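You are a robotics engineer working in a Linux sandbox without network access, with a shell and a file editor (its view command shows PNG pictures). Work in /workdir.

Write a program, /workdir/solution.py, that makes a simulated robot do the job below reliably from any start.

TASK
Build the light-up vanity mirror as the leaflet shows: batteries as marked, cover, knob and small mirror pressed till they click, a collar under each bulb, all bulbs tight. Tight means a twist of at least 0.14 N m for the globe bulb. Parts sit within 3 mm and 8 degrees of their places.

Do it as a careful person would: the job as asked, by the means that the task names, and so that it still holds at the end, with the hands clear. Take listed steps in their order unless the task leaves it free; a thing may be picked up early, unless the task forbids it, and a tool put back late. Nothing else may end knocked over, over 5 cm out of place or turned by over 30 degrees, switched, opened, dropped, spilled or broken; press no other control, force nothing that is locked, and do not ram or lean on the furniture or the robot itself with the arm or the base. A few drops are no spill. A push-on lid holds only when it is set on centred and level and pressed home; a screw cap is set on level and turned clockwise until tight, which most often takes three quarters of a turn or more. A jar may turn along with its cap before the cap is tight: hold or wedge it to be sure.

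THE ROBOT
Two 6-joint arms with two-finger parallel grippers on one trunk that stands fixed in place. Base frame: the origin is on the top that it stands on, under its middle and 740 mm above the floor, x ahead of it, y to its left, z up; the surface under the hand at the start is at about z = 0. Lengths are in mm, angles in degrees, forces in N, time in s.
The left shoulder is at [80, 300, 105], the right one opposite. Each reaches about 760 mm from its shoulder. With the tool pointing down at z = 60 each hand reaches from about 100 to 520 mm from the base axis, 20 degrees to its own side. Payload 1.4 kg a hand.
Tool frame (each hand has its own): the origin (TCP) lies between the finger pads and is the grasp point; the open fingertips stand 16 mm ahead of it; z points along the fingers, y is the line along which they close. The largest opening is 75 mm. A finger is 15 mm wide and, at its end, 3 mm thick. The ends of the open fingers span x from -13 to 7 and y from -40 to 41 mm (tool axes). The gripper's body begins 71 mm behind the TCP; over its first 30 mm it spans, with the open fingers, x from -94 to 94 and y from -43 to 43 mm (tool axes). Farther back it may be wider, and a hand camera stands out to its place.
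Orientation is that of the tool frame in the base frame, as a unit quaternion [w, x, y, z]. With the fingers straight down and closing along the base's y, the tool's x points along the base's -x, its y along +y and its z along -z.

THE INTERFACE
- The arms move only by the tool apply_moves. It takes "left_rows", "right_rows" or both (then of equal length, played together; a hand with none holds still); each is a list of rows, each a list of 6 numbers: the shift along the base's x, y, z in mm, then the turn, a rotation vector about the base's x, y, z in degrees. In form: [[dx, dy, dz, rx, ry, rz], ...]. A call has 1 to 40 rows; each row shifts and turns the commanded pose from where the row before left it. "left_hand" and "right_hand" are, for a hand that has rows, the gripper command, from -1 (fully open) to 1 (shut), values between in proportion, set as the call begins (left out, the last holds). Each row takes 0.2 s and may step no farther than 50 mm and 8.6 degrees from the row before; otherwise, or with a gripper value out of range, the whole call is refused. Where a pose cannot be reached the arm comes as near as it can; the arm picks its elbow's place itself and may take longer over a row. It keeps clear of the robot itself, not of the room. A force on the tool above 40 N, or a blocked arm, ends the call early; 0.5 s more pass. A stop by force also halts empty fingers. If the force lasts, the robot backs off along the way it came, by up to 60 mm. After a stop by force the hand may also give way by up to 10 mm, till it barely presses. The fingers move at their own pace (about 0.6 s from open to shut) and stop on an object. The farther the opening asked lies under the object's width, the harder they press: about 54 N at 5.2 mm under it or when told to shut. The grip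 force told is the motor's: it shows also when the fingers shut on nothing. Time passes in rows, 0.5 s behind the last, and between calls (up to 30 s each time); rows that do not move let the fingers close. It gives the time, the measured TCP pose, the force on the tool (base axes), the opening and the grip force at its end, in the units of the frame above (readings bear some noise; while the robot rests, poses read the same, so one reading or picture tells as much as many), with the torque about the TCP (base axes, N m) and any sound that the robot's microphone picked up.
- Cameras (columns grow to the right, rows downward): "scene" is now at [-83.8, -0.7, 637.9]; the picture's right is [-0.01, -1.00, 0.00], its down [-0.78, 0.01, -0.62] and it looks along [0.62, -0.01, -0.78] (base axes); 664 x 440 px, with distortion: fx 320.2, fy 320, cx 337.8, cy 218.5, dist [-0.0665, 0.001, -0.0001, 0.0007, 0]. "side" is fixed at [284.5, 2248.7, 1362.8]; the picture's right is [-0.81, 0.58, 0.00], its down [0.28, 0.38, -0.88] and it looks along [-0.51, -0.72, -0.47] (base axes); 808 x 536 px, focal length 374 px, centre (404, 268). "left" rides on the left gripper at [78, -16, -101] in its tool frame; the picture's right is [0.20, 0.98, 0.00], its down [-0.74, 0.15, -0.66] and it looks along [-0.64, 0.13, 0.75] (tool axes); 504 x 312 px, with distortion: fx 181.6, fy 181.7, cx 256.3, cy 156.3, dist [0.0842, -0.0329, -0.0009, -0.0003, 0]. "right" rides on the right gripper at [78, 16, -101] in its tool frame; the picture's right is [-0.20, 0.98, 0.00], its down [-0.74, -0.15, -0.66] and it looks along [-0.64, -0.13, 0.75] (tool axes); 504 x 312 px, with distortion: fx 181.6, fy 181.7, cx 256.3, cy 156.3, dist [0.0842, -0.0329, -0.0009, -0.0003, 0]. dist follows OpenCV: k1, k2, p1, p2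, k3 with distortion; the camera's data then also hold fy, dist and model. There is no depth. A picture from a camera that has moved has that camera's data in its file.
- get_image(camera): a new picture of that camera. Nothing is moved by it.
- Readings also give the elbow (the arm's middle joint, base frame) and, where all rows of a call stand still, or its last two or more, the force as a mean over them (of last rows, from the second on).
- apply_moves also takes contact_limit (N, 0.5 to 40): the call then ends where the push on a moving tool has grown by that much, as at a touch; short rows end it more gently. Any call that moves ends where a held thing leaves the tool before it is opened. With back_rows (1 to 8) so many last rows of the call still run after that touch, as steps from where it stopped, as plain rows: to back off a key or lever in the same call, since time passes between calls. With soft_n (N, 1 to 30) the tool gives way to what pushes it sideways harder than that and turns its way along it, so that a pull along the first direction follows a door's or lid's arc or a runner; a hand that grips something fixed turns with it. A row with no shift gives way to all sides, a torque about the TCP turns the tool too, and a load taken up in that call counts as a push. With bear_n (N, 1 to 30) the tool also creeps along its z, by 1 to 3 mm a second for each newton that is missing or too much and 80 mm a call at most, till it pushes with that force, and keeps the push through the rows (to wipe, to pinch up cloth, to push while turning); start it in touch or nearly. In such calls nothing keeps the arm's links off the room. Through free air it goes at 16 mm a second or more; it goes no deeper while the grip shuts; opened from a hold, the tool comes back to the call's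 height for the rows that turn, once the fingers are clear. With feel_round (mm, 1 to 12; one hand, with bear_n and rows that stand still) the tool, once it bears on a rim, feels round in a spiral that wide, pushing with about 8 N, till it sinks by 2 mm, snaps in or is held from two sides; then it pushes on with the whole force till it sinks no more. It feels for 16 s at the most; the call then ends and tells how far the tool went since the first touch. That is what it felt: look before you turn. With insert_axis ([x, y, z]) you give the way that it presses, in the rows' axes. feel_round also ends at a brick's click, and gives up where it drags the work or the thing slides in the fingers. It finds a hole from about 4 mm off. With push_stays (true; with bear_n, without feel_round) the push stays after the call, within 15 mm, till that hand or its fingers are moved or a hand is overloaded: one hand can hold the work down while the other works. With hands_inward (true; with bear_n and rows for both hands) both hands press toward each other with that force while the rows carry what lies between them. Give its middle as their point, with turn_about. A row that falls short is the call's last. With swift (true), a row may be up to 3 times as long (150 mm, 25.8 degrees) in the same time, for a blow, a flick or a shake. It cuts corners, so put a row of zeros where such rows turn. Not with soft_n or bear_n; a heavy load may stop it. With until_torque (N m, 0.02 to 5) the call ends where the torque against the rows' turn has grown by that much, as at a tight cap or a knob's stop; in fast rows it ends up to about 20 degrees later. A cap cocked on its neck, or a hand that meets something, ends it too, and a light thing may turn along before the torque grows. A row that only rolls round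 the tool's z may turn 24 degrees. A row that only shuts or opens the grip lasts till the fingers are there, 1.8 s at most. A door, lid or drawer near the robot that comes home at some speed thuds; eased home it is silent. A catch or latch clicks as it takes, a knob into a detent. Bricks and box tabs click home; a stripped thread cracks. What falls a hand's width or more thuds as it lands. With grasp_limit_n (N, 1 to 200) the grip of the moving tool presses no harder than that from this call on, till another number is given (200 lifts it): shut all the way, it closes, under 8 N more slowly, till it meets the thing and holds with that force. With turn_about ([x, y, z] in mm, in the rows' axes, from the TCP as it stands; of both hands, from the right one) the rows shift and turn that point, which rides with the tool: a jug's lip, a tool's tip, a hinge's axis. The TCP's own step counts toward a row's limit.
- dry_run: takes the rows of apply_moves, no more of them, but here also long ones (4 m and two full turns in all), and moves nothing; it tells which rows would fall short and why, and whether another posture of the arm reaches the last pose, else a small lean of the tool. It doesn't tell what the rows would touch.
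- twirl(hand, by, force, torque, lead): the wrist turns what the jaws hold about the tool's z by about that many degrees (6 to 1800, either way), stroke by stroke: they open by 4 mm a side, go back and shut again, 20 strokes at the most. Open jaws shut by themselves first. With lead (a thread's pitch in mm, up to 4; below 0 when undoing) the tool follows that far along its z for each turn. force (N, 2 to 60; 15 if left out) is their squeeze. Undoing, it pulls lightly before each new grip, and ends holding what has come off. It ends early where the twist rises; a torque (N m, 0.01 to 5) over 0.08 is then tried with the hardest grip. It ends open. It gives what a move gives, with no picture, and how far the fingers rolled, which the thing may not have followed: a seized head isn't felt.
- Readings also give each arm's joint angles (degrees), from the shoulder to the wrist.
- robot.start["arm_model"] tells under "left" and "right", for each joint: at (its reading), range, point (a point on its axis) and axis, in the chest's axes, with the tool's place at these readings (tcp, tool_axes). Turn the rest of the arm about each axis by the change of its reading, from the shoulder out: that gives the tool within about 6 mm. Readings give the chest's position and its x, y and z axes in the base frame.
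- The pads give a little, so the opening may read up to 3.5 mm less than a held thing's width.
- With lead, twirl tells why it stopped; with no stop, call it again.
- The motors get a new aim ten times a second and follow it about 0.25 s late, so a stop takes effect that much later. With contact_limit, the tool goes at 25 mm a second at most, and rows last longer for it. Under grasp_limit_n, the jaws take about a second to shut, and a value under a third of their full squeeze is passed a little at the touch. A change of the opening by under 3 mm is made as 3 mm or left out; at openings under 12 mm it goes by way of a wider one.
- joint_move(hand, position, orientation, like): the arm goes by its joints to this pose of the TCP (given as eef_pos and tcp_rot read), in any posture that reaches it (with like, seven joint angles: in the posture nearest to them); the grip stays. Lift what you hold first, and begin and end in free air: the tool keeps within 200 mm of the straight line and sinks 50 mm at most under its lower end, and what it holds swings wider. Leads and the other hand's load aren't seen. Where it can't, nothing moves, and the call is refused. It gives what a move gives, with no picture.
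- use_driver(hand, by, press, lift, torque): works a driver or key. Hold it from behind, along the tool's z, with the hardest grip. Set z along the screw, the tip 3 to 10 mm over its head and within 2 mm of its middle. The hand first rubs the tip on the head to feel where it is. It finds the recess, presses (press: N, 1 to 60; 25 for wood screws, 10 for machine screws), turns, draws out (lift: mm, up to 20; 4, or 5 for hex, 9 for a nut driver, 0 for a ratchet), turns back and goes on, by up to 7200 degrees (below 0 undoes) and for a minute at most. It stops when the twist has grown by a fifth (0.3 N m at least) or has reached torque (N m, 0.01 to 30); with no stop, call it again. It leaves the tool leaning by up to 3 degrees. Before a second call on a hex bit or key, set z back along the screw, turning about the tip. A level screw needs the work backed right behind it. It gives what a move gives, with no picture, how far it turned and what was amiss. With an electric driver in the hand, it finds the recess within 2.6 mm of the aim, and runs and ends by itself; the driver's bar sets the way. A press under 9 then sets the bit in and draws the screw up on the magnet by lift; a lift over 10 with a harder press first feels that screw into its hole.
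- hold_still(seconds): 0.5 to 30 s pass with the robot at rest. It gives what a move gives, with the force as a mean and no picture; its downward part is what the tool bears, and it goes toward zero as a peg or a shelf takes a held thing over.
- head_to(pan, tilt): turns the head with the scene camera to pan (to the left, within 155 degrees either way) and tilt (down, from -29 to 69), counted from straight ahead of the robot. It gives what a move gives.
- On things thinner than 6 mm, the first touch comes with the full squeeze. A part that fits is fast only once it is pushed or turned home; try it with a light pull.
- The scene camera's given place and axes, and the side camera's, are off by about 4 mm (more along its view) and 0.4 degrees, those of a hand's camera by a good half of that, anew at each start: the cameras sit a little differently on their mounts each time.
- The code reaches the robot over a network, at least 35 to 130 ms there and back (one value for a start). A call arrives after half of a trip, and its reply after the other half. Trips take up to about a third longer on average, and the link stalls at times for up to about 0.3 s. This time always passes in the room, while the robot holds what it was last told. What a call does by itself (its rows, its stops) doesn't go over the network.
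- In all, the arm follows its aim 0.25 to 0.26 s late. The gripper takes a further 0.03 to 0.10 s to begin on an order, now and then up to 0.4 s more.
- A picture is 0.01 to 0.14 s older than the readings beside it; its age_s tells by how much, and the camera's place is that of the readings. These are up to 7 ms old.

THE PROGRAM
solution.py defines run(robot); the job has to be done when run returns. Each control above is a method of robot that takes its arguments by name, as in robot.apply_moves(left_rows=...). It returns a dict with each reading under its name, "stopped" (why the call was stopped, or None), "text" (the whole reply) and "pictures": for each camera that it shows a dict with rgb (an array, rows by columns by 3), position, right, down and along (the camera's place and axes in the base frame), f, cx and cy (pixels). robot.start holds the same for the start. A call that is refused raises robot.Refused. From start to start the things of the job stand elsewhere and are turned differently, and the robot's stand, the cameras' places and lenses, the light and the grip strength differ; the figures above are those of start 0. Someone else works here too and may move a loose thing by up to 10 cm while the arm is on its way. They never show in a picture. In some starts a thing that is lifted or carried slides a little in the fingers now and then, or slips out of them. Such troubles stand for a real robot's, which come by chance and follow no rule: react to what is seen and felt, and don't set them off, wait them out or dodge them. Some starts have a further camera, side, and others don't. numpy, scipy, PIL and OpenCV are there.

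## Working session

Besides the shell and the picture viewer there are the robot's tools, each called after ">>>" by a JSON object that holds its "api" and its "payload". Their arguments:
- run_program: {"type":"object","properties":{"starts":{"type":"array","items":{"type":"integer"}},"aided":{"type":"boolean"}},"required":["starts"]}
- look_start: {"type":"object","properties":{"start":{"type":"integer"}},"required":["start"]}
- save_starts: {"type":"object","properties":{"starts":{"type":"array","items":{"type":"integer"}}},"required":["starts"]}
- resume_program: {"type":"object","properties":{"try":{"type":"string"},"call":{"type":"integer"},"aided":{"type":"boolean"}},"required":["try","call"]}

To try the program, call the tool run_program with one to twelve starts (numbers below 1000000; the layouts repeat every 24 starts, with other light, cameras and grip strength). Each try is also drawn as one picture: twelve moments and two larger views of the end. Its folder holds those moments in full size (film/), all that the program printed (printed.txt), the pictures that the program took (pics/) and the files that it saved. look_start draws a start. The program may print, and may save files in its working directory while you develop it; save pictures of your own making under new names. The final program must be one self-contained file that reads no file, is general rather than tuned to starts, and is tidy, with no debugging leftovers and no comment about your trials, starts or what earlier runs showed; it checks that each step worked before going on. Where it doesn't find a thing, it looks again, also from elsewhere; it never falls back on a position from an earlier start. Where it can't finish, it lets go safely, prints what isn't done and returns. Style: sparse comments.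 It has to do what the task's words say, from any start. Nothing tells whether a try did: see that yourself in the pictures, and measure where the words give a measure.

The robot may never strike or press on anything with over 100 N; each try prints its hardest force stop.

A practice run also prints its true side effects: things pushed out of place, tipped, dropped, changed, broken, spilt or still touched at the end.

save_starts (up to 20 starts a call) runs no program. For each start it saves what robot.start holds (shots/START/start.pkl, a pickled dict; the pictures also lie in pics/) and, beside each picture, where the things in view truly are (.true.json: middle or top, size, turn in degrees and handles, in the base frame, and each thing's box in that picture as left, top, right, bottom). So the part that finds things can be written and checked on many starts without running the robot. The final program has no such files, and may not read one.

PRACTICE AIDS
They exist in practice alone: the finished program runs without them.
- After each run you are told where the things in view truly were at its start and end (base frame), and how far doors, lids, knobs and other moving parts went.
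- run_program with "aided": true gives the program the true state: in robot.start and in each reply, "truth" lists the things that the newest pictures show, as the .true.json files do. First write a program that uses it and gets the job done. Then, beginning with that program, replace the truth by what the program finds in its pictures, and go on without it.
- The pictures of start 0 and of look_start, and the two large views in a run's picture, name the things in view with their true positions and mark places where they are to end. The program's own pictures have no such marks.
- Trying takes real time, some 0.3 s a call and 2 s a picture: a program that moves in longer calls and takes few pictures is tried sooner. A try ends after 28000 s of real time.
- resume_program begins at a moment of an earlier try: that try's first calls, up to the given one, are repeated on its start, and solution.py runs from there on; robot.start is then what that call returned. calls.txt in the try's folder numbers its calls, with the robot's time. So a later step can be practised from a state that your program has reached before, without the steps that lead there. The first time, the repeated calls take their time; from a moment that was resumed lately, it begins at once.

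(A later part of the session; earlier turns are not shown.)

```bash
cd /workdir; cat src/f_bench.py src/f_find.py
```

```text
# ------------------------------------- the bench: what is where, and getting about

class Bench:
    """Tracks the frame and the arms' errors in one Kalman filter, and plans free moves."""

    def __init__(self, robot):
        self.robot, self.random = robot, np.random.default_rng(0)
        n = len(ERROR_MEAN)
        self.x = np.r_[ERROR_MEAN, ERROR_MEAN, 0, 0, 0]
        self.P = np.diag(np.r_[ERROR_SD, ERROR_SD, 0, 0, 0] ** 2)
        self.slots = {'left': np.arange(n), 'right': np.arange(n, 2 * n)}
        self.arms = [Arm(robot, 'left', self.x[:n]), Arm(robot, 'right', self.x[n:2 * n])]
        self.board, self.surveyed, self.parts, self.seats = None, False, [], []
        self.suspects, self.snags, self.searches = [], [], 0
        self.mishaps = (Trouble, robot.Refused, ValueError, IndexError)
        for arm in self.arms:
            self.gauge(arm, robot.start['pictures'][arm.name]['rgb'])

    def frame(self, x=None):
        x = self.x[-3:] if x is None else x
        return pose((x[0], x[1], 0)) @ turn(Z, x[2])

    def doubt(self, shift, spin):
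        self.P[-3:, -3:] += np.diag([shift, shift, spin]) ** 2

    def other(self, arm):
        return self.arms[arm is self.arms[0]]

    def nearest(self, T):
        return min(self.arms, key=lambda arm: norm((T - arm.foot)[:2, 3]))

    def arm_solids(self, arm, a):
        return [Solid(pose(ball[:3]), (0, 0, 0), ball[3]) for ball in body_balls(arm, a, np.array([[-10, 0, -80, 115.]]))]

    def solids(self, arm, without=()):
        solids = [Solid(pose((-10, 0, 300)), (60, 300))]
        for a in self.arms:
            solids += [Solid(a.base() @ pose((5, 0, 70)), (52, 70)), Solid(a.base(), (24, 79, 47), 25)]
        if arm:
            solids += self.arm_solids(self.other(arm), self.other(arm).angles())
        if self.board is None:
            return solids + [Solid(pose(), (900, 1500, 125)), Solid(pose((1000, 0, 0)), (490, 1500, 280))]
        solids += board_solids(self.board) + frame_solids(self.frame())
        if arm:
            leaflet = board_solids(self.board)[1]
            solids += [Solid(leaflet.T, leaflet.half, 18)] + [Solid(pose(), (900, 1500, 90))] * (not self.surveyed)
        return solids + [s for part in self.parts if part not in without and not part.holder
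                         for s in part.solids()]

    def hand(self, arm, opening=None):
        balls = hand_balls(arm, arm.opening if opening is None else opening)
        return np.vstack([balls, carried(arm.held.T, arm.held.balls)]) if arm.held else balls

    def room(self, arm, a, hand=None, solids=None):
        hand = self.hand(arm) if hand is None else hand
        outer = clearance(body_balls(arm, a, hand), self.solids(arm) if solids is None else solids)
        return np.minimum(outer, inner_room(a, hand) + 10)

    def route(self, arm, goal):
        """The shortest path in joint angles that keeps clear, else the least tight one, else None."""
        start, hand, solids = arm.angles(), self.hand(arm), self.solids(arm)
        ends = self.room(arm, np.array([start, goal]), hand, solids)
        inside = lambda a: np.clip(a, LOW + 4, HIGH - 4)
        up = lambda a, k: inside(a + k * np.array([0, -1, -.2, .2, 0, 0]))
        folded = lambda a: np.r_[a[0], HOME[1:4], a[4:]]
        near = lambda a, spread: inside(a + self.random.normal(0, spread, 6))
        vias = [[]] + [via for k in (4, 9, 16, 26) for via in
                       ([up(start, k)], [up(goal, k)], [up(start, k), up(goal, k)],
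                        [up((start + goal) / 2, k)], [up(start, k), folded(goal)],
                        [folded(start), up(goal, k)])]
        vias += [[up(start, k), folded(start), folded(goal), up(goal, k)] for k in (9, 22)]
        vias += [[up(start, 5), near((start + goal) / 2, 25), up(goal, 5)] for _ in range(40)]
        vias += [[near(up(start, 16), 7), near(arm.home, 15), near(up(goal, 16), 7)] for _ in range(20)]
        corners = [np.array([start, *via, goal]) for via in vias]
        best = (-14, None)
        for c in sorted(corners, key=lambda c: norm(np.diff(c, axis=0) * [1, 1, 1, .6, .5, .4], axis=1).sum()):
            path = np.vstack([np.linspace(a, b, int(abs(b - a).max() / 2.5) + 2)[1:] for a, b in zip(c, c[1:])])
            way = np.cumsum(norm(np.diff(forward(np.vstack([start, path]))[:, :3, 3], axis=0), axis=1))
            need = np.minimum(26, np.minimum(ends[0] + .25 * way, ends[1] + .25 * (way[-1] - way)))
            spare = (self.room(arm, path, hand, solids) - need).min()
            if spare > -3:
                return path
            if spare > best[0]:
                best = (spare, path)
        return best[1]

    def travel(self, arm, goal, rest=1):
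        path = self.route(arm, goal)
        if path is None:
            raise Trouble('no free way')
        arm.learn(arm.glide(path, rest=rest))

    def park(self, arm):
        if abs(arm.angles() - arm.home).max() > 4:
            self.travel(arm, arm.home, 0)

    def lookouts(self, arm, target, distance, tilt, count=2500):
        """Joint angles from which the camera sees the target above the fingertips."""
        draw = lambda a, b: self.random.uniform(a, b, count)
        T = (pose(target) @ turn(Z, draw(0, 360)) @ turn(Y, 180 - tilt * np.sqrt(draw(0, 1)))
             @ turn(Z, draw(0, 360)) @ pose(np.outer(draw(*distance), -Z))
             @ turn(X, draw(-28, -14)) @ turn(Y, draw(-22, 22)))
        a = arm.solve(T @ inv(arm.mount()))
        keep = (arm.margin(a) > 4) & (stretch(a) < .1)
        return a[keep], T[keep]

    def visit(self, arm, a, cost):
        """Go to the cheapest of these joint angles that there is a way to; tells whether there was one."""
        a = a[np.argsort(cost + .1 * norm((a - arm.angles()) * [1, 1, 1, .6, .5, .4], axis=1))][:600]
        for goal in a[self.room(arm, a) > 28][:18:3]:
            if (path := self.route(arm, goal)) is not None:
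                arm.learn(arm.glide(path, rest=1))
                return True
        return False

    def face(self, arm, target, distance, tilt=60):
        self.park(self.other(arm))
        a, T = self.lookouts(arm, target, distance, tilt)
        return self.visit(arm, a, angle(T[:, :3, 3] - target, Z))

    def blank(self, arm, rgb=None):
        view = View(arm, np.zeros((*arm.size, 3)) if rgb is None else rgb, arm.camera(arm.state(), arm.errors))
        view.block(carried(arm.tool(), group) for group in hand_groups(arm, arm.opening))
        return view

    def snap(self, arm):
        view = self.blank(arm, self.robot.get_image(camera=arm.name)['pictures'][arm.name]['rgb'])
        for a in self.arms:
            balls = body_balls(a, a.angles(), np.array([[-20, 0, -75, 95.]]))
            view.block([balls[:3], balls[3:8]] + ([] if a is arm else [balls[8:]]))
        return view

    def look(self, arm):
        view = self.snap(arm)
        self.register(view)
        return view

    def register(self, view, slack=1):
        """Correct the filter by the frame's edges, if the view shows enough of them."""
        arm, frame = view.arm, self.frame()
        slots = np.r_[self.slots[arm.name], np.arange(len(self.x) - 3, len(self.x))]
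        self.P[slots[:6], slots[:6]] += .012 ** 2
        self.doubt(.05, .02)
        seen_as = lambda x: frame @ inv(self.frame(x[-3:])) @ arm.camera(view.state, x[:-3])
        view.T = guess = seen_as(self.x[slots])
        view.local = None
        H = np.zeros((6, len(self.x)))
        H[:, slots] = np.array([gap(seen_as(self.x[slots] + .01 * e), guess) for e in np.eye(len(slots))]).T / .01
        slack = max(slack, min(14, 30 * view.vagueness()))
        S = H @ self.P @ H.T + (slack * np.diag([.3] * 3 + [.07] * 3)) ** 2
        probes = apply(frame, PROBES)
        shown = view.shows(probes)
        if shown.sum() < 25:
            return False
        depth = view.depth.copy()
        for part in self.parts:
            if part.holder in (None, arm):
                ringed = isinstance(part, Collar) and part.place is not None
                view.block([part.spheres(arm.tool())], np.max if ringed else np.min)
        steps = self.random.multivariate_normal(np.zeros(6), S, 12)
        blur = np.mean([norm(view.project(probes[shown], moved(guess, s)) - view.project(probes[shown]), axis=1)
                        for s in steps])
        if blur > 4:
            view.T = moved(guess, self.search(view, probes, S))
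        told, good, total = fit_frame(view, frame, guess, S, (5, 3, 2, 2) if blur > 1.5 else (3, 2, 2))
        step, view.depth = gap(view.T, guess), depth
        view.quality = good, total, step @ np.linalg.solve(S, step)
        if good < max(20, .4 * total) or view.quality[2] > 45:
            view.T = guess
            return False
        gain = self.P @ H.T @ np.linalg.inv(S)
        self.x += gain @ step
        self.P -= gain @ (S - np.linalg.inv(np.linalg.inv(S) + told / 2)) @ gain.T
        self.P = (self.P + self.P.T) / 2
        view.local = inv(frame) @ view.T
        view.T = self.frame() @ view.local
        for part in self.parts:
            if part.place is not None:
                part.T = self.frame() @ part.sitting()
        return True

    def search(self, view, probes, S):
        """A rough camera correction, by ever narrower random draws."""
        mean, spread = np.zeros(6), S * 1.5
        for blur, count in ((3, 2500), (2, 1000), (1.5, 600), (1, 600)):
            steps = self.random.multivariate_normal(mean, spread, count)
            score = probe_scores(view, apply(inv(moved(view.T, steps)), probes), blur)
            top = steps[np.argsort(-score)[:14]]
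            mean, spread = top[0], np.cov(top.T) * .6 + spread * .03
        return mean

    def find_frame(self, view):
        """Look for the frame anywhere on the table."""
        spots = np.array(list(itertools.product(range(150, 560, 12), range(-800, 800, 12), range(-30, 31, 10))))
        spots = spots[view.shows(spots * [1, 1, 0])]
        frames = pose(spots * [1, 1, 0]) @ turn(Z, spots[:, 2])
        score = np.concatenate([probe_scores(view, apply(inv(view.T) @ T, PROBES), 2.5)
                                for T in np.array_split(frames, len(frames) // 2000 + 1)]) if len(spots) else []
        x, P = self.x.copy(), self.P.copy()
        for _ in range(3):
            if not len(spots) or score.max() < .3:
                break
            best = spots[score.argmax()]
            self.x[-3:], self.P[-3:], self.P[:, -3:] = best, 0, 0
            self.doubt(25, 5)
            if self.register(view) and view.quality[0] > max(70, .55 * view.quality[1]):
                return True
            self.x[:], self.P = x, P.copy()
            score[norm(spots[:, :2] - best[:2], axis=1) < 40] = 0
        return False

    def balance(self, view):
        points = apply(self.frame(), PROBES[PROBE_TONES > 0])
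        colours = sample(view.rgb, view.project(points[view.shows(points)]))
        view.arm.white = np.percentile(colours, 65, axis=0).astype(np.float32)
        view.maps = {}

    def gauge(self, arm, rgb):
        """Place the camera on the hand by the outline of the open fingers."""
        slots, view = self.slots[arm.name][23:29], View(arm, rgb, arm.mount())
        points, tangents, outward = finger_edges(arm.opening)
        information, shift = np.diag(ERROR_SD[23:29] ** -2), np.zeros(6)
        for reach in (6, 4, 3, 2):
            found, n, strength, _ = view.edges(points, tangents, outward, 'light', 1, reach)
            residuals = lambda x: ((view.project(points, moved(view.T, x)) - found) * n).sum(1)[strength > .025]
            x, told, r = solve_pose(residuals, 6, information, -shift, reach / 5, 3)
            shift, view.T = shift + x, moved(view.T, x)
        if (abs(r) < .4).sum() > 35:
            self.x[slots] = shift
            self.P[np.ix_(slots, slots)] = np.linalg.inv(information + told / 2)

    def unfold(self):
        for arm in self.arms:
            arm.glide(np.linspace(arm.angles(), arm.angles() - [0, 12, 0, 0, 0, 0], 4)[1:])
            arm.glide(np.linspace(arm.angles(), arm.home, 20)[1:], **{f'{arm.name}_hand': .9})

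    def calibrate(self):
        """Find the frame, and learn each arm's errors by looking at it from all round."""
        for y, x in ((150, 280), (450, 280), (-200, 280), (-500, 280), (0, 200), (300, 380), (650, 250),
                     (-300, 380), (100, 400), (-700, 250)):
            arm = self.arms[y < 0]
            if self.face(arm, np.array([x, y, 0.]), (380, 460), 45) and self.find_frame(view := self.snap(arm)):
                break
            self.park(arm)
        else:
            raise Trouble('the mirror frame is not to be seen')
        self.board, views = self.frame(), [view]
        for arm in (arm, self.other(arm)):
            self.park(self.other(arm))
            taken = np.zeros((0, 6))
            for k in range(9):
                middle = apply(self.frame(), [(-30, 0, 30)])[0]
                a, T = self.lookouts(arm, middle, (340, 520) if k < 2 else (220, 420), 58, 6000)
                novelty = norm((a[:, None] - taken) * [1, 1, 1, 1, 1, .6], axis=2).min(1, initial=90)
                if not self.visit(arm, a, .025 * angle(T[:, :3, 3] - middle, Z) ** 2 - novelty):
                    continue
                view = self.snap(arm)
                if self.register(view):
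                    self.balance(view)
                    views.append(view)
                    self.board = self.frame()
                taken = np.vstack([taken, arm.angles()])
                if sum(v.arm is arm for v in views) >= 6:
                    break
        return views

    def cells(self, on_frame=False, beyond=0):
        cells = apply(self.board, spots(range(-320 - beyond, 281, 25), range(-525 - beyond, 526 + beyond, 25), 20))
        free = clearance(np.c_[cells + 40 * Z, 0 * cells[:, 0]][:, None], self.solids(None, self.parts)) > 0
        free &= np.min([norm(cells - arm.foot[:3, 3], axis=1) for arm in self.arms], 0) < 780
        return cells[free & (cells[:, 0] > -.4 * beyond) & (on_frame | (frame_solids(self.frame())[0].distance(cells) > 0))]

    def survey(self, cells):
        """Pictures that show each of the cells from two or more places."""
        need, views = np.full(len(cells), 1.5), []

        def worth(T):
            sight = T[..., None, :3, 3] - cells
            far = norm(sight, axis=-1)
            hidden = np.any([board_solids(self.board)[1].distance(cells + k * sight) < 10 for k in (.15, .35, .6)], 0)
            return np.minimum(1, (330 / far) ** 2 * (sight[..., 2] / far) ** 1.5) * ~hidden

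        for arm in sorted(self.arms, key=lambda a: abs(a.angles() - a.home).max() < 4):
            own = cells[:, 1] * arm.foot[1, 3] > 0
            if not own.any():
                continue
            self.park(self.other(arm))
            targets = self.random.choice(cells[own], 70)
            a, T = map(np.concatenate, zip(*(self.lookouts(arm, t, (230, 380), 60, 150) for t in targets)))
            keep = self.random.permutation(len(a))[:500]
            keep = keep[self.room(arm, a[keep]) > 40]
            a, T = a[keep], T[keep]
            blank = self.blank(arm)
            p = apply(inv(T), cells)
            gives = worth(T) * blank.shows(apply(blank.T, p.reshape(-1, 3)).reshape(p.shape))
            gives *= gives > .15
            for _ in range(8 + len(cells) // 400):
                gain = np.minimum(gives, need)[:, own].sum(1)
                if not len(gain) or gain.max() < 9:
                    break
                best = (gain - .05 * norm(a - arm.angles(), axis=1)).argmax()
                if self.visit(arm, a[best, None], 0):
                    views.append(self.look(arm))
                    need = np.maximum(0, need - gives[best] * views[-1].shows(cells))
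                gives[norm(T[:, :3, 3] - T[best, :3, 3], axis=1) < 70] = 0
        self.surveyed = True
        return views

    def floor(self, points):
        return support(self.board, self.frame(), points)

    def ground(self):
        return board_solids(self.board) + frame_solids(self.frame())

    def settle(self, part, T, views, reaches):
        """Fit a resting part; it is taken to lie level unless it looks much more like being propped up."""
        floors = self.floor(apply(T, part.balls[:, :3]))
        rests = [pose((*T[:2, 3], floors.mean() + part.half)) @ turn(Z, heading(T[:3, 0]))]
        starts, loose, doubt = [T], rests[0], .1 * (np.ptp(floors) == 0)
        if isinstance(part, Bulb):
            for stand in self.stands():
                if norm(stand - T[:3, 3]) < 13:
                    mean = pose((*T[:2, 3], stand[2]))
                    return fit_part(part, pose(T[:3, 3]), views, mean, (9, 9, 2, .2, .2, .2), reaches)
            drops = {12.2, floors[0] - floors[-1] + 12.2}
            rests = [pose((*T[:2, 3], floors[0] + part.half)) @ turn(Z, heading(T[:3, 2]))
                     @ turn(Y, np.degrees(np.arccos(min(1, drop / 43)))) for drop in drops]
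            starts, loose, doubt = [pose(T[:3, 3], rest[:3, :3]) for rest in rests], T, .17
        spread = (9, 9, 1.8 + 9 * max(view.vagueness() for view in views), 1.5, 1.5, 9)
        fits = [fit_part(part, S, views, rest, spread, reaches) for S, rest in zip(starts, rests)]
        level = max(fits, key=lambda fit: fit[1])
        propped = fit_part(part, T, views, loose, (9, 9, 5, 12, 12, 9), (3, *reaches))
        if part.stem:
            room = clearance(carried(propped[0], part.balls)[:, None], self.ground())
            doubt += .03 * max(0, min(0, room[0]) - room[1:].min() - 4)
        return propped if propped[1] > level[1] + doubt else level

    def stands(self):
        """Where the globe of a loose, upright bulb can be."""
        return np.vstack([apply(self.board, [(*xy, 57) for xy in RACK_HOLES]),
                          apply(self.frame(), [(*xy, Bulb.lodge) for xy in SOCKETS])])

    def grounded(self, part):
        """The part's pose, lifted out of what it lies on."""
        floors = [s for s in self.solids(None, self.parts) if s.floor]
        return raised(part.T, max(0, -clearance(part.spheres(None), floors)))

    def candidates(self, kind, cells, views):
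        rest = pose(cells + np.outer(self.floor(cells) + kind.half, Z))
        if kind is Bulb:
            holes = [p for p in self.stands() if norm(cells[:, :2] - p[:2], axis=1).min() < 15]
            p = np.vstack([rest[:, :3, 3], rest[:, :3, 3] + 13 * Z, *holes])
            p = p[colour_scores([('white', 1, 8 * circle(3))], pose(p), views) > .5]
            score = globe_scores(p, views)
            return [T for i in peaks(score, p, 25, 12, .2) for T in neck_poses(p[i], views, self.ground())]
        if len(kind.yaws) > 1:
            middle = [(kind.marks[0][0], 1, np.array([(0, 0, kind.half / 2)]))]
            rest = rest[colour_scores(middle, rest, views) > .4]
            rest = rest[::1 + len(rest) // 1500]
            rest = (rest[:, None] @ turn(Z, kind.yaws)).reshape(-1, 4, 4)
        else:
            colour, _, points = kind.marks[0]
            rest = rest[colour_scores([(colour, 1, points[::4])], rest, views) > .15]
        score = colour_scores(kind.marks, rest, views)
        return [rest[i] for i in peaks(score, rest[:, :3, 3], 14, 2 * kind.count + 3, .25)]

    def examine(self, part, views, reaches=(3, 2, 2)):
        """Refit a resting part, and score how surely it lies there."""
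        part.T, share = self.settle(part, part.T, views, reaches)
        part.score = share * min(1, colour_scores(part.marks, part.T[None], views)[0] + .25)
        return part.score

    def loose(self):
        return [part for part in self.parts if part.place is None and not part.holder]

    def detect(self, cells, views, kinds=KINDS):
        """All loose parts that the views show near the cells, best first."""
        fine = (cells[:, None] * [1, 1, 0] + spots(*[np.arange(-10.5, 11, 4.2)] * 2, 0)).reshape(-1, 3)
        fixed = [s for s in self.solids(None, self.parts) if not s.floor]
        fitted = [part for part in self.parts if part.place is not None]
        found, kept = [], []
        for kind in kinds:
            for part in map(kind, self.candidates(kind, fine, views)):
                near = best_views(part, part.T, views, 4)
                if not near or self.examine(part, near) < .2:
                    continue
                free = lambda solids: all(s.distance(part.T[:3, 3]) > part.half - 4 for s in solids)
                if (part.score > .5 or free(fixed)) and all(free(p.solids()) for p in fitted):
                    found.append(part)
        for part in sorted(found, key=lambda p: -p.score):
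            if not any(map(part.overlaps, kept)):
                kept.append(part)
        return kept

    def scan(self, cells, views=()):
        """Look the cells over and renew what is known of the loose parts there."""
        views = [*views, *self.survey(cells)]
        for view in views:
            view.T = view.arm.camera(view.state, view.arm.errors) if view.local is None else self.frame() @ view.local
        found = self.detect(cells, views)
        for old in self.loose():
            same = [part for part in found if part.overlaps(old)]
            for part in same:
                part.failures = old.failures
            if same or norm(cells[:, :2] - old.T[:2, 3], axis=1).min() < 18:
                self.parts.remove(old)
        self.parts += found
        for kind in KINDS:
            same = sorted((p for p in self.parts if type(p) is kind), key=lambda p: -p.score - (p.place is not None))
            self.parts = [p for p in self.parts if p not in same[kind.count:] or p.score > .45]
```

```bash
cd /workdir; cat src/e_parts.py src/e_pfind.py
```

```text
# ------------------------------------------------------------------- parts

DOWN = pose(R=np.diag([-1, 1, -1]))


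Grasp = collections.namedtuple('Grasp', 'T cost width spread')


def combinations(*ranges):
    return np.array(list(itertools.product(*ranges)), float).T


def ring_of(radius, ball, count):
    return np.c_[radius * circle(count), np.full(count, ball)]


def spots(xs, ys, z):
    return combinations(xs, ys, [z]).T


class Part:
    """T is the pose in the room, or in the tool while held; place is the pose on the frame once fitted.

    seat, lodge and rim are the heights of its middle when home, set in loosely, and first touching.
    """
    turns = np.arange(0, 360, 15)
    tilts = np.array([0, 10, -10, 20, -20, 30, -30, 38, -38, 45, -45])
    grip, count, rings, yaws, wobble, stem, span = 45, 1, (), (0,), 5, 0, 0
    clicks, slack, tips, twins = True, (1, 1), 2.8, turn(Z, range(0, 360, 2))

    def __init__(self, T):
        self.T, self.holder, self.place, self.score, self.failures = T, None, None, 1, 0
        self.turned, self.fast = 0, False

    def sitting(self):
        """The pose on the frame as far as it has been pressed or turned home."""
        return raised(self.place, (self.lodge - self.seat) * max(0, 1 - self.turned / THREAD - self.fast))

    def solids(self, T=None):
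        T = self.T if T is None else T
        return [Solid(T @ s.T, s.half, s.pad, profile=s.profile) for s in self.shape]

    def outline(self, T, eye):
        solids, rows = self.solids(T), []
        for solid in solids:
            p, tangents, outward = solid.outline(eye)
            ray = p + unit(eye - p) * np.arange(-12, 46, 4)[:, None, None]
            clear = np.all([(s.distance(ray) > -.5).all(0) for s in solids if s is not solid] + [p[:, 0] < np.inf], 0)
            rows.append((p[clear], tangents[clear], outward[clear]))
        out, axis = circle(24) @ solids[0].T[:3, :3].T, solids[0].T[:3, 2]
        for radius, height in self.rings:
            p = T[:3, 3] + radius * out + height * axis
            ray = p + unit(eye - p) * np.arange(3, 40, 4)[:, None, None]
            clear = np.all([(s.distance(ray) > .6).all(0) for s in solids], 0)
            rows.append((p[clear], np.cross(out, axis)[clear], unit(out + axis * np.sign(height))[clear]))
        return tuple(map(np.vstack, zip(*rows)))

    def spheres(self, tool):
        return carried(tool @ self.T if self.holder else self.T, self.balls)

    def overlaps(self, other):
        return clearance(self.spheres(None), other.solids(), False) < -5

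    def alike(self):
        """The turns that leave the part looking the same."""
        return turn(Z, self.turns)

    def rests(self):
        """The ways to lie on a level spot."""
        return pose(self.half * Z) @ turn(Z, [yaw for yaw in self.yaws if yaw % 30 == 0])

    def pinches(self, width, spins, places=(0,), leans=(0,), extra=0):
        spin, tilt, place, lean = combinations(spins, self.tilts, places, leans)
        height = self.tips - self.half + 6 * np.cos(np.radians(tilt)) + 5 * abs(np.sin(np.radians(tilt)))
        G = (pose(np.outer(place, X)) @ turn(X, lean) @ turn(Z, spin) @ pose(np.outer(height, Z))
             @ turn(Y, tilt) @ DOWN @ pose((-2, 0, -10)))
        cost = extra + .012 * tilt ** 2 + .03 * lean ** 2 + .4 * abs(place)
        return [Grasp(G, cost, width, min(75, width + 20)), Grasp(G, cost + 7, width, width + 11)]

    def grasps(self, final):
        """Families of tool poses in the part's axes; some do only for moving it elsewhere."""
        return self.pinches(self.width, self.turns)


class Battery(Part):
    """Lies along x, with the plus end ahead."""
    name, width, half, seat, lodge, rim = 'battery', 14, 7, 37, 41, 49
    count, yaws, span, slack, tips, twins = 3, range(0, 360, 15), 24, (.8, 2), 5, turn(X, range(-40, 41, 2))
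    shape, rings = [lathed((7, -24.6), (7, 23.8), T=turn(Y, 90))], [(7, -24.6), (7, 11), (7, 23.8)]
    balls = beads((-19, 0, 0), (19, 0, 0), 7, 6)
    marks = [('blue', .7, spots((-21, -13, -3, 7.5), (-1, 1), 6)), ('gold', .3, spots((14.5, 21), (-1, 1), 6)),
             ('blue', -.5, spots((-18, -6, 6, 20), (-13, 13), 0)), ('blue', -.3, spots((-29, 14.5), (0,), 6))]

    def alike(self):
        return turn(X, [0, 10, -10, 20, -20, 30, -30])

    def grasps(self, final):
        across = self.pinches(self.width, (0, 180), leans=(0, 10, -10, 20, -20))
        return across if final else across + self.pinches(49.5, (90, 270), extra=10)


class Cover(Part):
    name, width, half, seat, lodge, rim = 'cover', 30, 10, 40, 43, 53
    turns, slack, tips, twins = np.array([0, 180]), (.8, 1.4), 6, turn(Z, [0, 180])
    yaws, span, shape = range(0, 180, 5), 97, [Solid(pose(), (97.3, 13.8, 9), 1)]
    balls = np.vstack([beads((-89, y, 0), (89, y, 0), 10, 14) for y in (5, -5)])
    marks = [('pink', 1, spots(np.linspace(-92, 92, 9), (-8, 8), 8)),
             ('pink', -.8, spots(np.linspace(-80, 80, 5), (-29, 29), 2)), ('pink', -.2, spots((-110, 110), (0,), 2))]

    def grasps(self, final):
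        """The camera should see the end on its own side, which tells the place along the cover best."""
        families = self.pinches(self.width, self.turns, (0, 15, -15, 34, -34, 60, -60, 85, -85))
        ends = apply(inv(families[0].T), [(98, 0, 10), (-98, 0, 10)])[..., 0].max(1)
        return [family._replace(cost=family.cost + final * (22 * (ends > 68) - 12)) for family in families]


class Knob(Part):
    name, width, half, seat, lodge, rim = 'knob', 26, 8, 39, 41, 48
    shape, balls = [lathed((12.4, -8), (12.4, 8))], ring_of(5, 8, 6)
    marks = [('gold', 1, np.vstack([8 * circle(8), 3 * circle(3)]) + 4 * Z), ('gold', -.9, 22 * circle(12))]


class Mirror(Part):
    name, width, half, seat, lodge, rim = 'small mirror', 56, 7, 40, 42, 49
    shape, balls, rings = [lathed((28, -7), (28, 5.8), (24.5, 7))], ring_of(21, 7, 14), [(24.5, 7)]
    marks = [('pink', 1.3, 26.8 * circle(20) + 5 * Z), ('pink', -1, 15 * circle(8) + 7 * Z),
             ('pink', -.7, 38 * circle(12))]


class Collar(Part):
    name, width, half, seat, lodge, rim = 'collar', 44, 9, 39, 39, 59
    count, clicks, balls = 6, False, ring_of(13, 9, 10)
    shape, rings = [lathed((20.8, -9), (21.8, -4), (21.8, 2), (18.7, 9))], [(11.4, 9), (18.7, 9)]
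    marks = [('gold', 1, 17.5 * circle(14) + 7 * Z), ('gold', -.6, 32 * circle(12))]


class Bulb(Part):
    """The origin is the globe's middle, and the thread points down its z."""
    name, width, half, seat, lodge, rim = 'bulb', 40, 20, 78, 86, 93.5
    count, clicks, wobble, stem = 6, False, 2.5, 43
    shape = [Solid(pose(), (0, 0, 0), 20), lathed((12.2, -28), (13.2, -27), (13.2, -14)),
             lathed((2.5, -45.5), (6.5, -41.5), (6.5, -28))]
    balls = np.array([[0, 0, 0, 20], [0, 0, -20, 12], [0, 0, -33, 7], [0, 0, -39, 7.]])
    marks = [('white', 1, np.vstack([9 * circle(6), [(0, 0, 9), (0, 0, -9), (0, 0, -22)]]))]

    def grasps(self, final):
        def family(tilts, skews, station, depth, cost, width, spread):
            spin, tilt, skew = combinations(self.turns, tilts, skews)
            G = (pose(-station * Z) @ turn(Z, spin) @ turn(Y, tilt) @ DOWN @ turn(Z, skew)
                 @ pose((depth / 6 - 2.5, 0, depth - 16)))
            return Grasp(G, cost + .1 * abs(skew) + final * np.clip(.7 * (tilt + 25), 0, 30), width, spread)

        if final:
            tilts = range(-60, 61, 5)
            return [family(tilts, [0], 0, 12, 0, 40, 60), family(tilts, [0], 0, 7, 7, 40, 50)]
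        tilts = [sign * t for t in (0, 30, 47, 60, 74, 88, 102, 116, 130) for sign in (1, -1)]
        return [family(tilts, [0], 0, 12, 0, 40, 60), family(tilts[4:12], (0, 25, -25), 0, 5.5, 7, 40, 49),
                family(tilts[4:12], [0], 36, 4, 12, 13.8, 24)]

    def rests(self):
        return pose(self.half * Z) @ turn(Z, np.arange(0, 360, 30)) @ turn(Y, 73.5)


class Globe(Part):
    shape, balls = Bulb.shape[:1], Bulb.balls[:1]


KINDS = (Battery, Cover, Mirror, Collar, Knob, Bulb)


# ------------------------------------------------------------ finding parts

def sharpness(view, centres):
    sight = view.T[:3, 3] - centres
    return np.minimum(2, (300 / norm(sight, axis=-1)) ** 2) * np.clip(unit(sight)[..., 2], .05, 1)


def pooled(views, centres, measure):
    """The mean over the views of a score, each weighted by how well it shows the spot."""
    total, weights = np.zeros(len(centres)), np.full(len(centres), .06)
    for view in views:
        weight = sharpness(view, centres)
        uv = view.project(centres)
        some = (weight > .12) & (uv > -30).all(1) & (uv < np.add(view.depth.shape[::-1], 30)).all(1)
        if some.any():
            score, share = measure(view, some)
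            weight = weight[some] * np.clip(2 * share - .7, 0, 1)
            total[some] += weight * score
            weights[some] += weight
    return total / weights


def colour_scores(marks, T, views):
    def measure(view, some):
        score, share = 0, 1
        for colour, weight, points in marks:
            p = apply(T[some], points)
            uv = view.project(p)
            seen = view.shows(p, uv)
            score = score + weight * (sample(view.map(colour), uv) * seen).sum(1) / (seen.sum(1) + 1e-6)
            share = np.minimum(share, seen.mean(1) + .2 * (weight < 0))
        return score, share
    return pooled(views, T[:, :3, 3], measure)


def slope_scores(view, p, outward):
    """How well the picture's slopes run across the outlines p."""
    uv = view.project(p)
    n = unit(view.project(p + outward) - uv)
    g, seen = sample(view.map('slope'), uv), view.shows(p, uv)
    across = (abs((g * n).sum(-1)) - abs(g[..., 0] * n[..., 1] - g[..., 1] * n[..., 0])) / (norm(g, axis=-1) + .015)
    return (across * seen).sum(-1) / (seen.sum(-1) + 1e-6), seen.mean(-1)


def globe_scores(centres, views):
    def measure(view, some):
        sight = unit(centres[some] - view.T[:3, 3])[:, None]
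        u = unit(np.cross(sight, [1, .1, 0]))
        out = circle(18)[:, :1] * u + circle(18)[:, 1:2] * np.cross(sight, u)
        return slope_scores(view, centres[some, None] + 20 * out, out)
    return pooled(views, centres, measure)


def peaks(scores, centres, apart, count, least):
    scores, found = scores.copy(), []
    while len(found) < count and len(scores) and scores.max() > least:
        found.append(scores.argmax())
        scores[norm(centres - centres[found[-1]], axis=1) < apart] = -9
    return found


def neck_scores(view, T):
    """How well the picture shows the two sides of a bulb's neck, for poses with the same globe."""
    stations = np.array([(z, 13.2) for z in (-17, -20, -23, -26)] + [(z, 6.5) for z in (-32, -36, -40)])
    centre, axis = T[0, :3, 3], T[:, :3, 2]
    sight = unit(centre - view.T[:3, 3])
    side = unit(np.cross(axis, sight))[:, None]
    out = np.concatenate([side * s + 0 * stations[:, :1] for s in (1, -1)], 1)
    p = centre + np.tile(axis[:, None] * stations[:, :1], (1, 2, 1)) + out * np.tile(stations[:, 1:], (2, 1))
    open_air = norm(np.cross(p - centre, sight), axis=-1) > 22
    each, seen = slope_scores(view, p[..., None, :], out[..., None, :])
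    return (each * open_air + .25 * ~open_air).mean(1), seen.mean(1)


def neck_poses(centre, views, ground):
    """The likeliest poses of a bulb with its globe near centre and its neck on the ground."""
    globe = Globe(pose(centre))
    views = best_views(globe, globe.T, views, 5)
    if not views:
        return []
    globe.T = pose(fit_part(globe, globe.T, views, globe.T, (6, 6, 7, 1, 1, 1), (6, 4, 2, 2))[0][:3, 3])
    T = globe.T @ turn(Z, range(0, 360, 3))[:, None] @ turn(Y, range(30, 111, 3))
    miss = abs(clearance(carried(T, Bulb.balls[1:]), ground) - min(0, clearance(globe.spheres(None), ground)))
    T = np.array([*T[miss <= np.maximum(3, miss.min(1, keepdims=True))], *[globe.T] * int(centre[2] > 45)])
    score = (pooled(views, T[:, :3, 3], lambda view, some: neck_scores(view, T[some]))
             + .4 * colour_scores([('white', 1, spots((-6, 0, 6), (-6, 6), -24))], T, views))
    return T[peaks(score, T[:, :3, 2], .5, 4, score.max() - .3)]


def swivels(T, view):
    """The likeliest poses of a held bulb with its globe near that of T."""
    T = pose(fit_part(Globe(T), T, [view], T, (2, 1.3, 3, 1, 1, 1), (4, 3, 2))[0][:3, 3], T[:3, :3])
    T = (T @ turn(Z, range(0, 360, 4))[:, None] @ turn(Y, range(4, 180, 3))).reshape(-1, 4, 4)
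    return T[peaks(np.multiply(*neck_scores(view, T)), T[:, :3, 2], .3, 6, .1)]


def fit_part(part, T, views, mean, spread, reaches):
    """Fit the outline to the views; gives the pose and the share of the outline that is found."""
    information = np.diag([10.] * 7)
    information[:6, :6] = np.linalg.inv(spread if np.ndim(spread) == 2 else np.diag(spread) ** 2)
    for reach in reaches:
        data = []
        for view in views:
            p, tangents, outward = part.outline(T, view.T[:3, 3])
            found, n, strength, shown = view.edges(p, tangents, outward, 'tones', 0, reach)
            good = strength > .022
            data.append((view, apply(inv(T), p[good]), found[good], n[good], shown.sum()))

        def residuals(x):
            S = moved(T, x[:6])
            return np.concatenate([((v.project(apply(S, p)) - found) * n).sum(1) + x[6] for v, p, found, n, _ in data])

        x, told, r = solve_pose(residuals, 7, information, np.r_[gap(mean, T), 0], reach / 4, 2)
        T = moved(T, x[:6])
    return T, (abs(r) < .7).sum() * (1 + part.stem / 80) / (sum(d[4] + part.stem for d in data) + 8)


def promising(part, T, view, shifts, spins):
    """Those shifts and turns of T whose outlines follow the picture's slopes best."""
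    starts = []
    for spin in spins:
        S = moved(T, np.r_[0, 0, 0, spin])
        p, _, outward = part.outline(S, view.T[:3, 3])
        score, seen = slope_scores(view, p + shifts[:, None], outward)
        score = score * (seen > .2) - .002 * norm(spin)
        starts += [(score[i], pose(shifts[i]) @ S) for i in peaks(score, shifts, 2.5, 3, 0)]
    return [S for _, S in sorted(starts, key=lambda start: -start[0])[:14]]


def best_views(part, T, views, count):
    rim = apply(T, part.balls[:, :3])
    worth = [sharpness(v, T[:3, 3]) * v.shows(np.vstack([rim + 9 * d for d in (X, -X, Y, -Y)])).mean() ** 2 for v in views]
    return [views[i] for i in np.argsort(worth)[::-1][:count] if worth[i] > .08]
```

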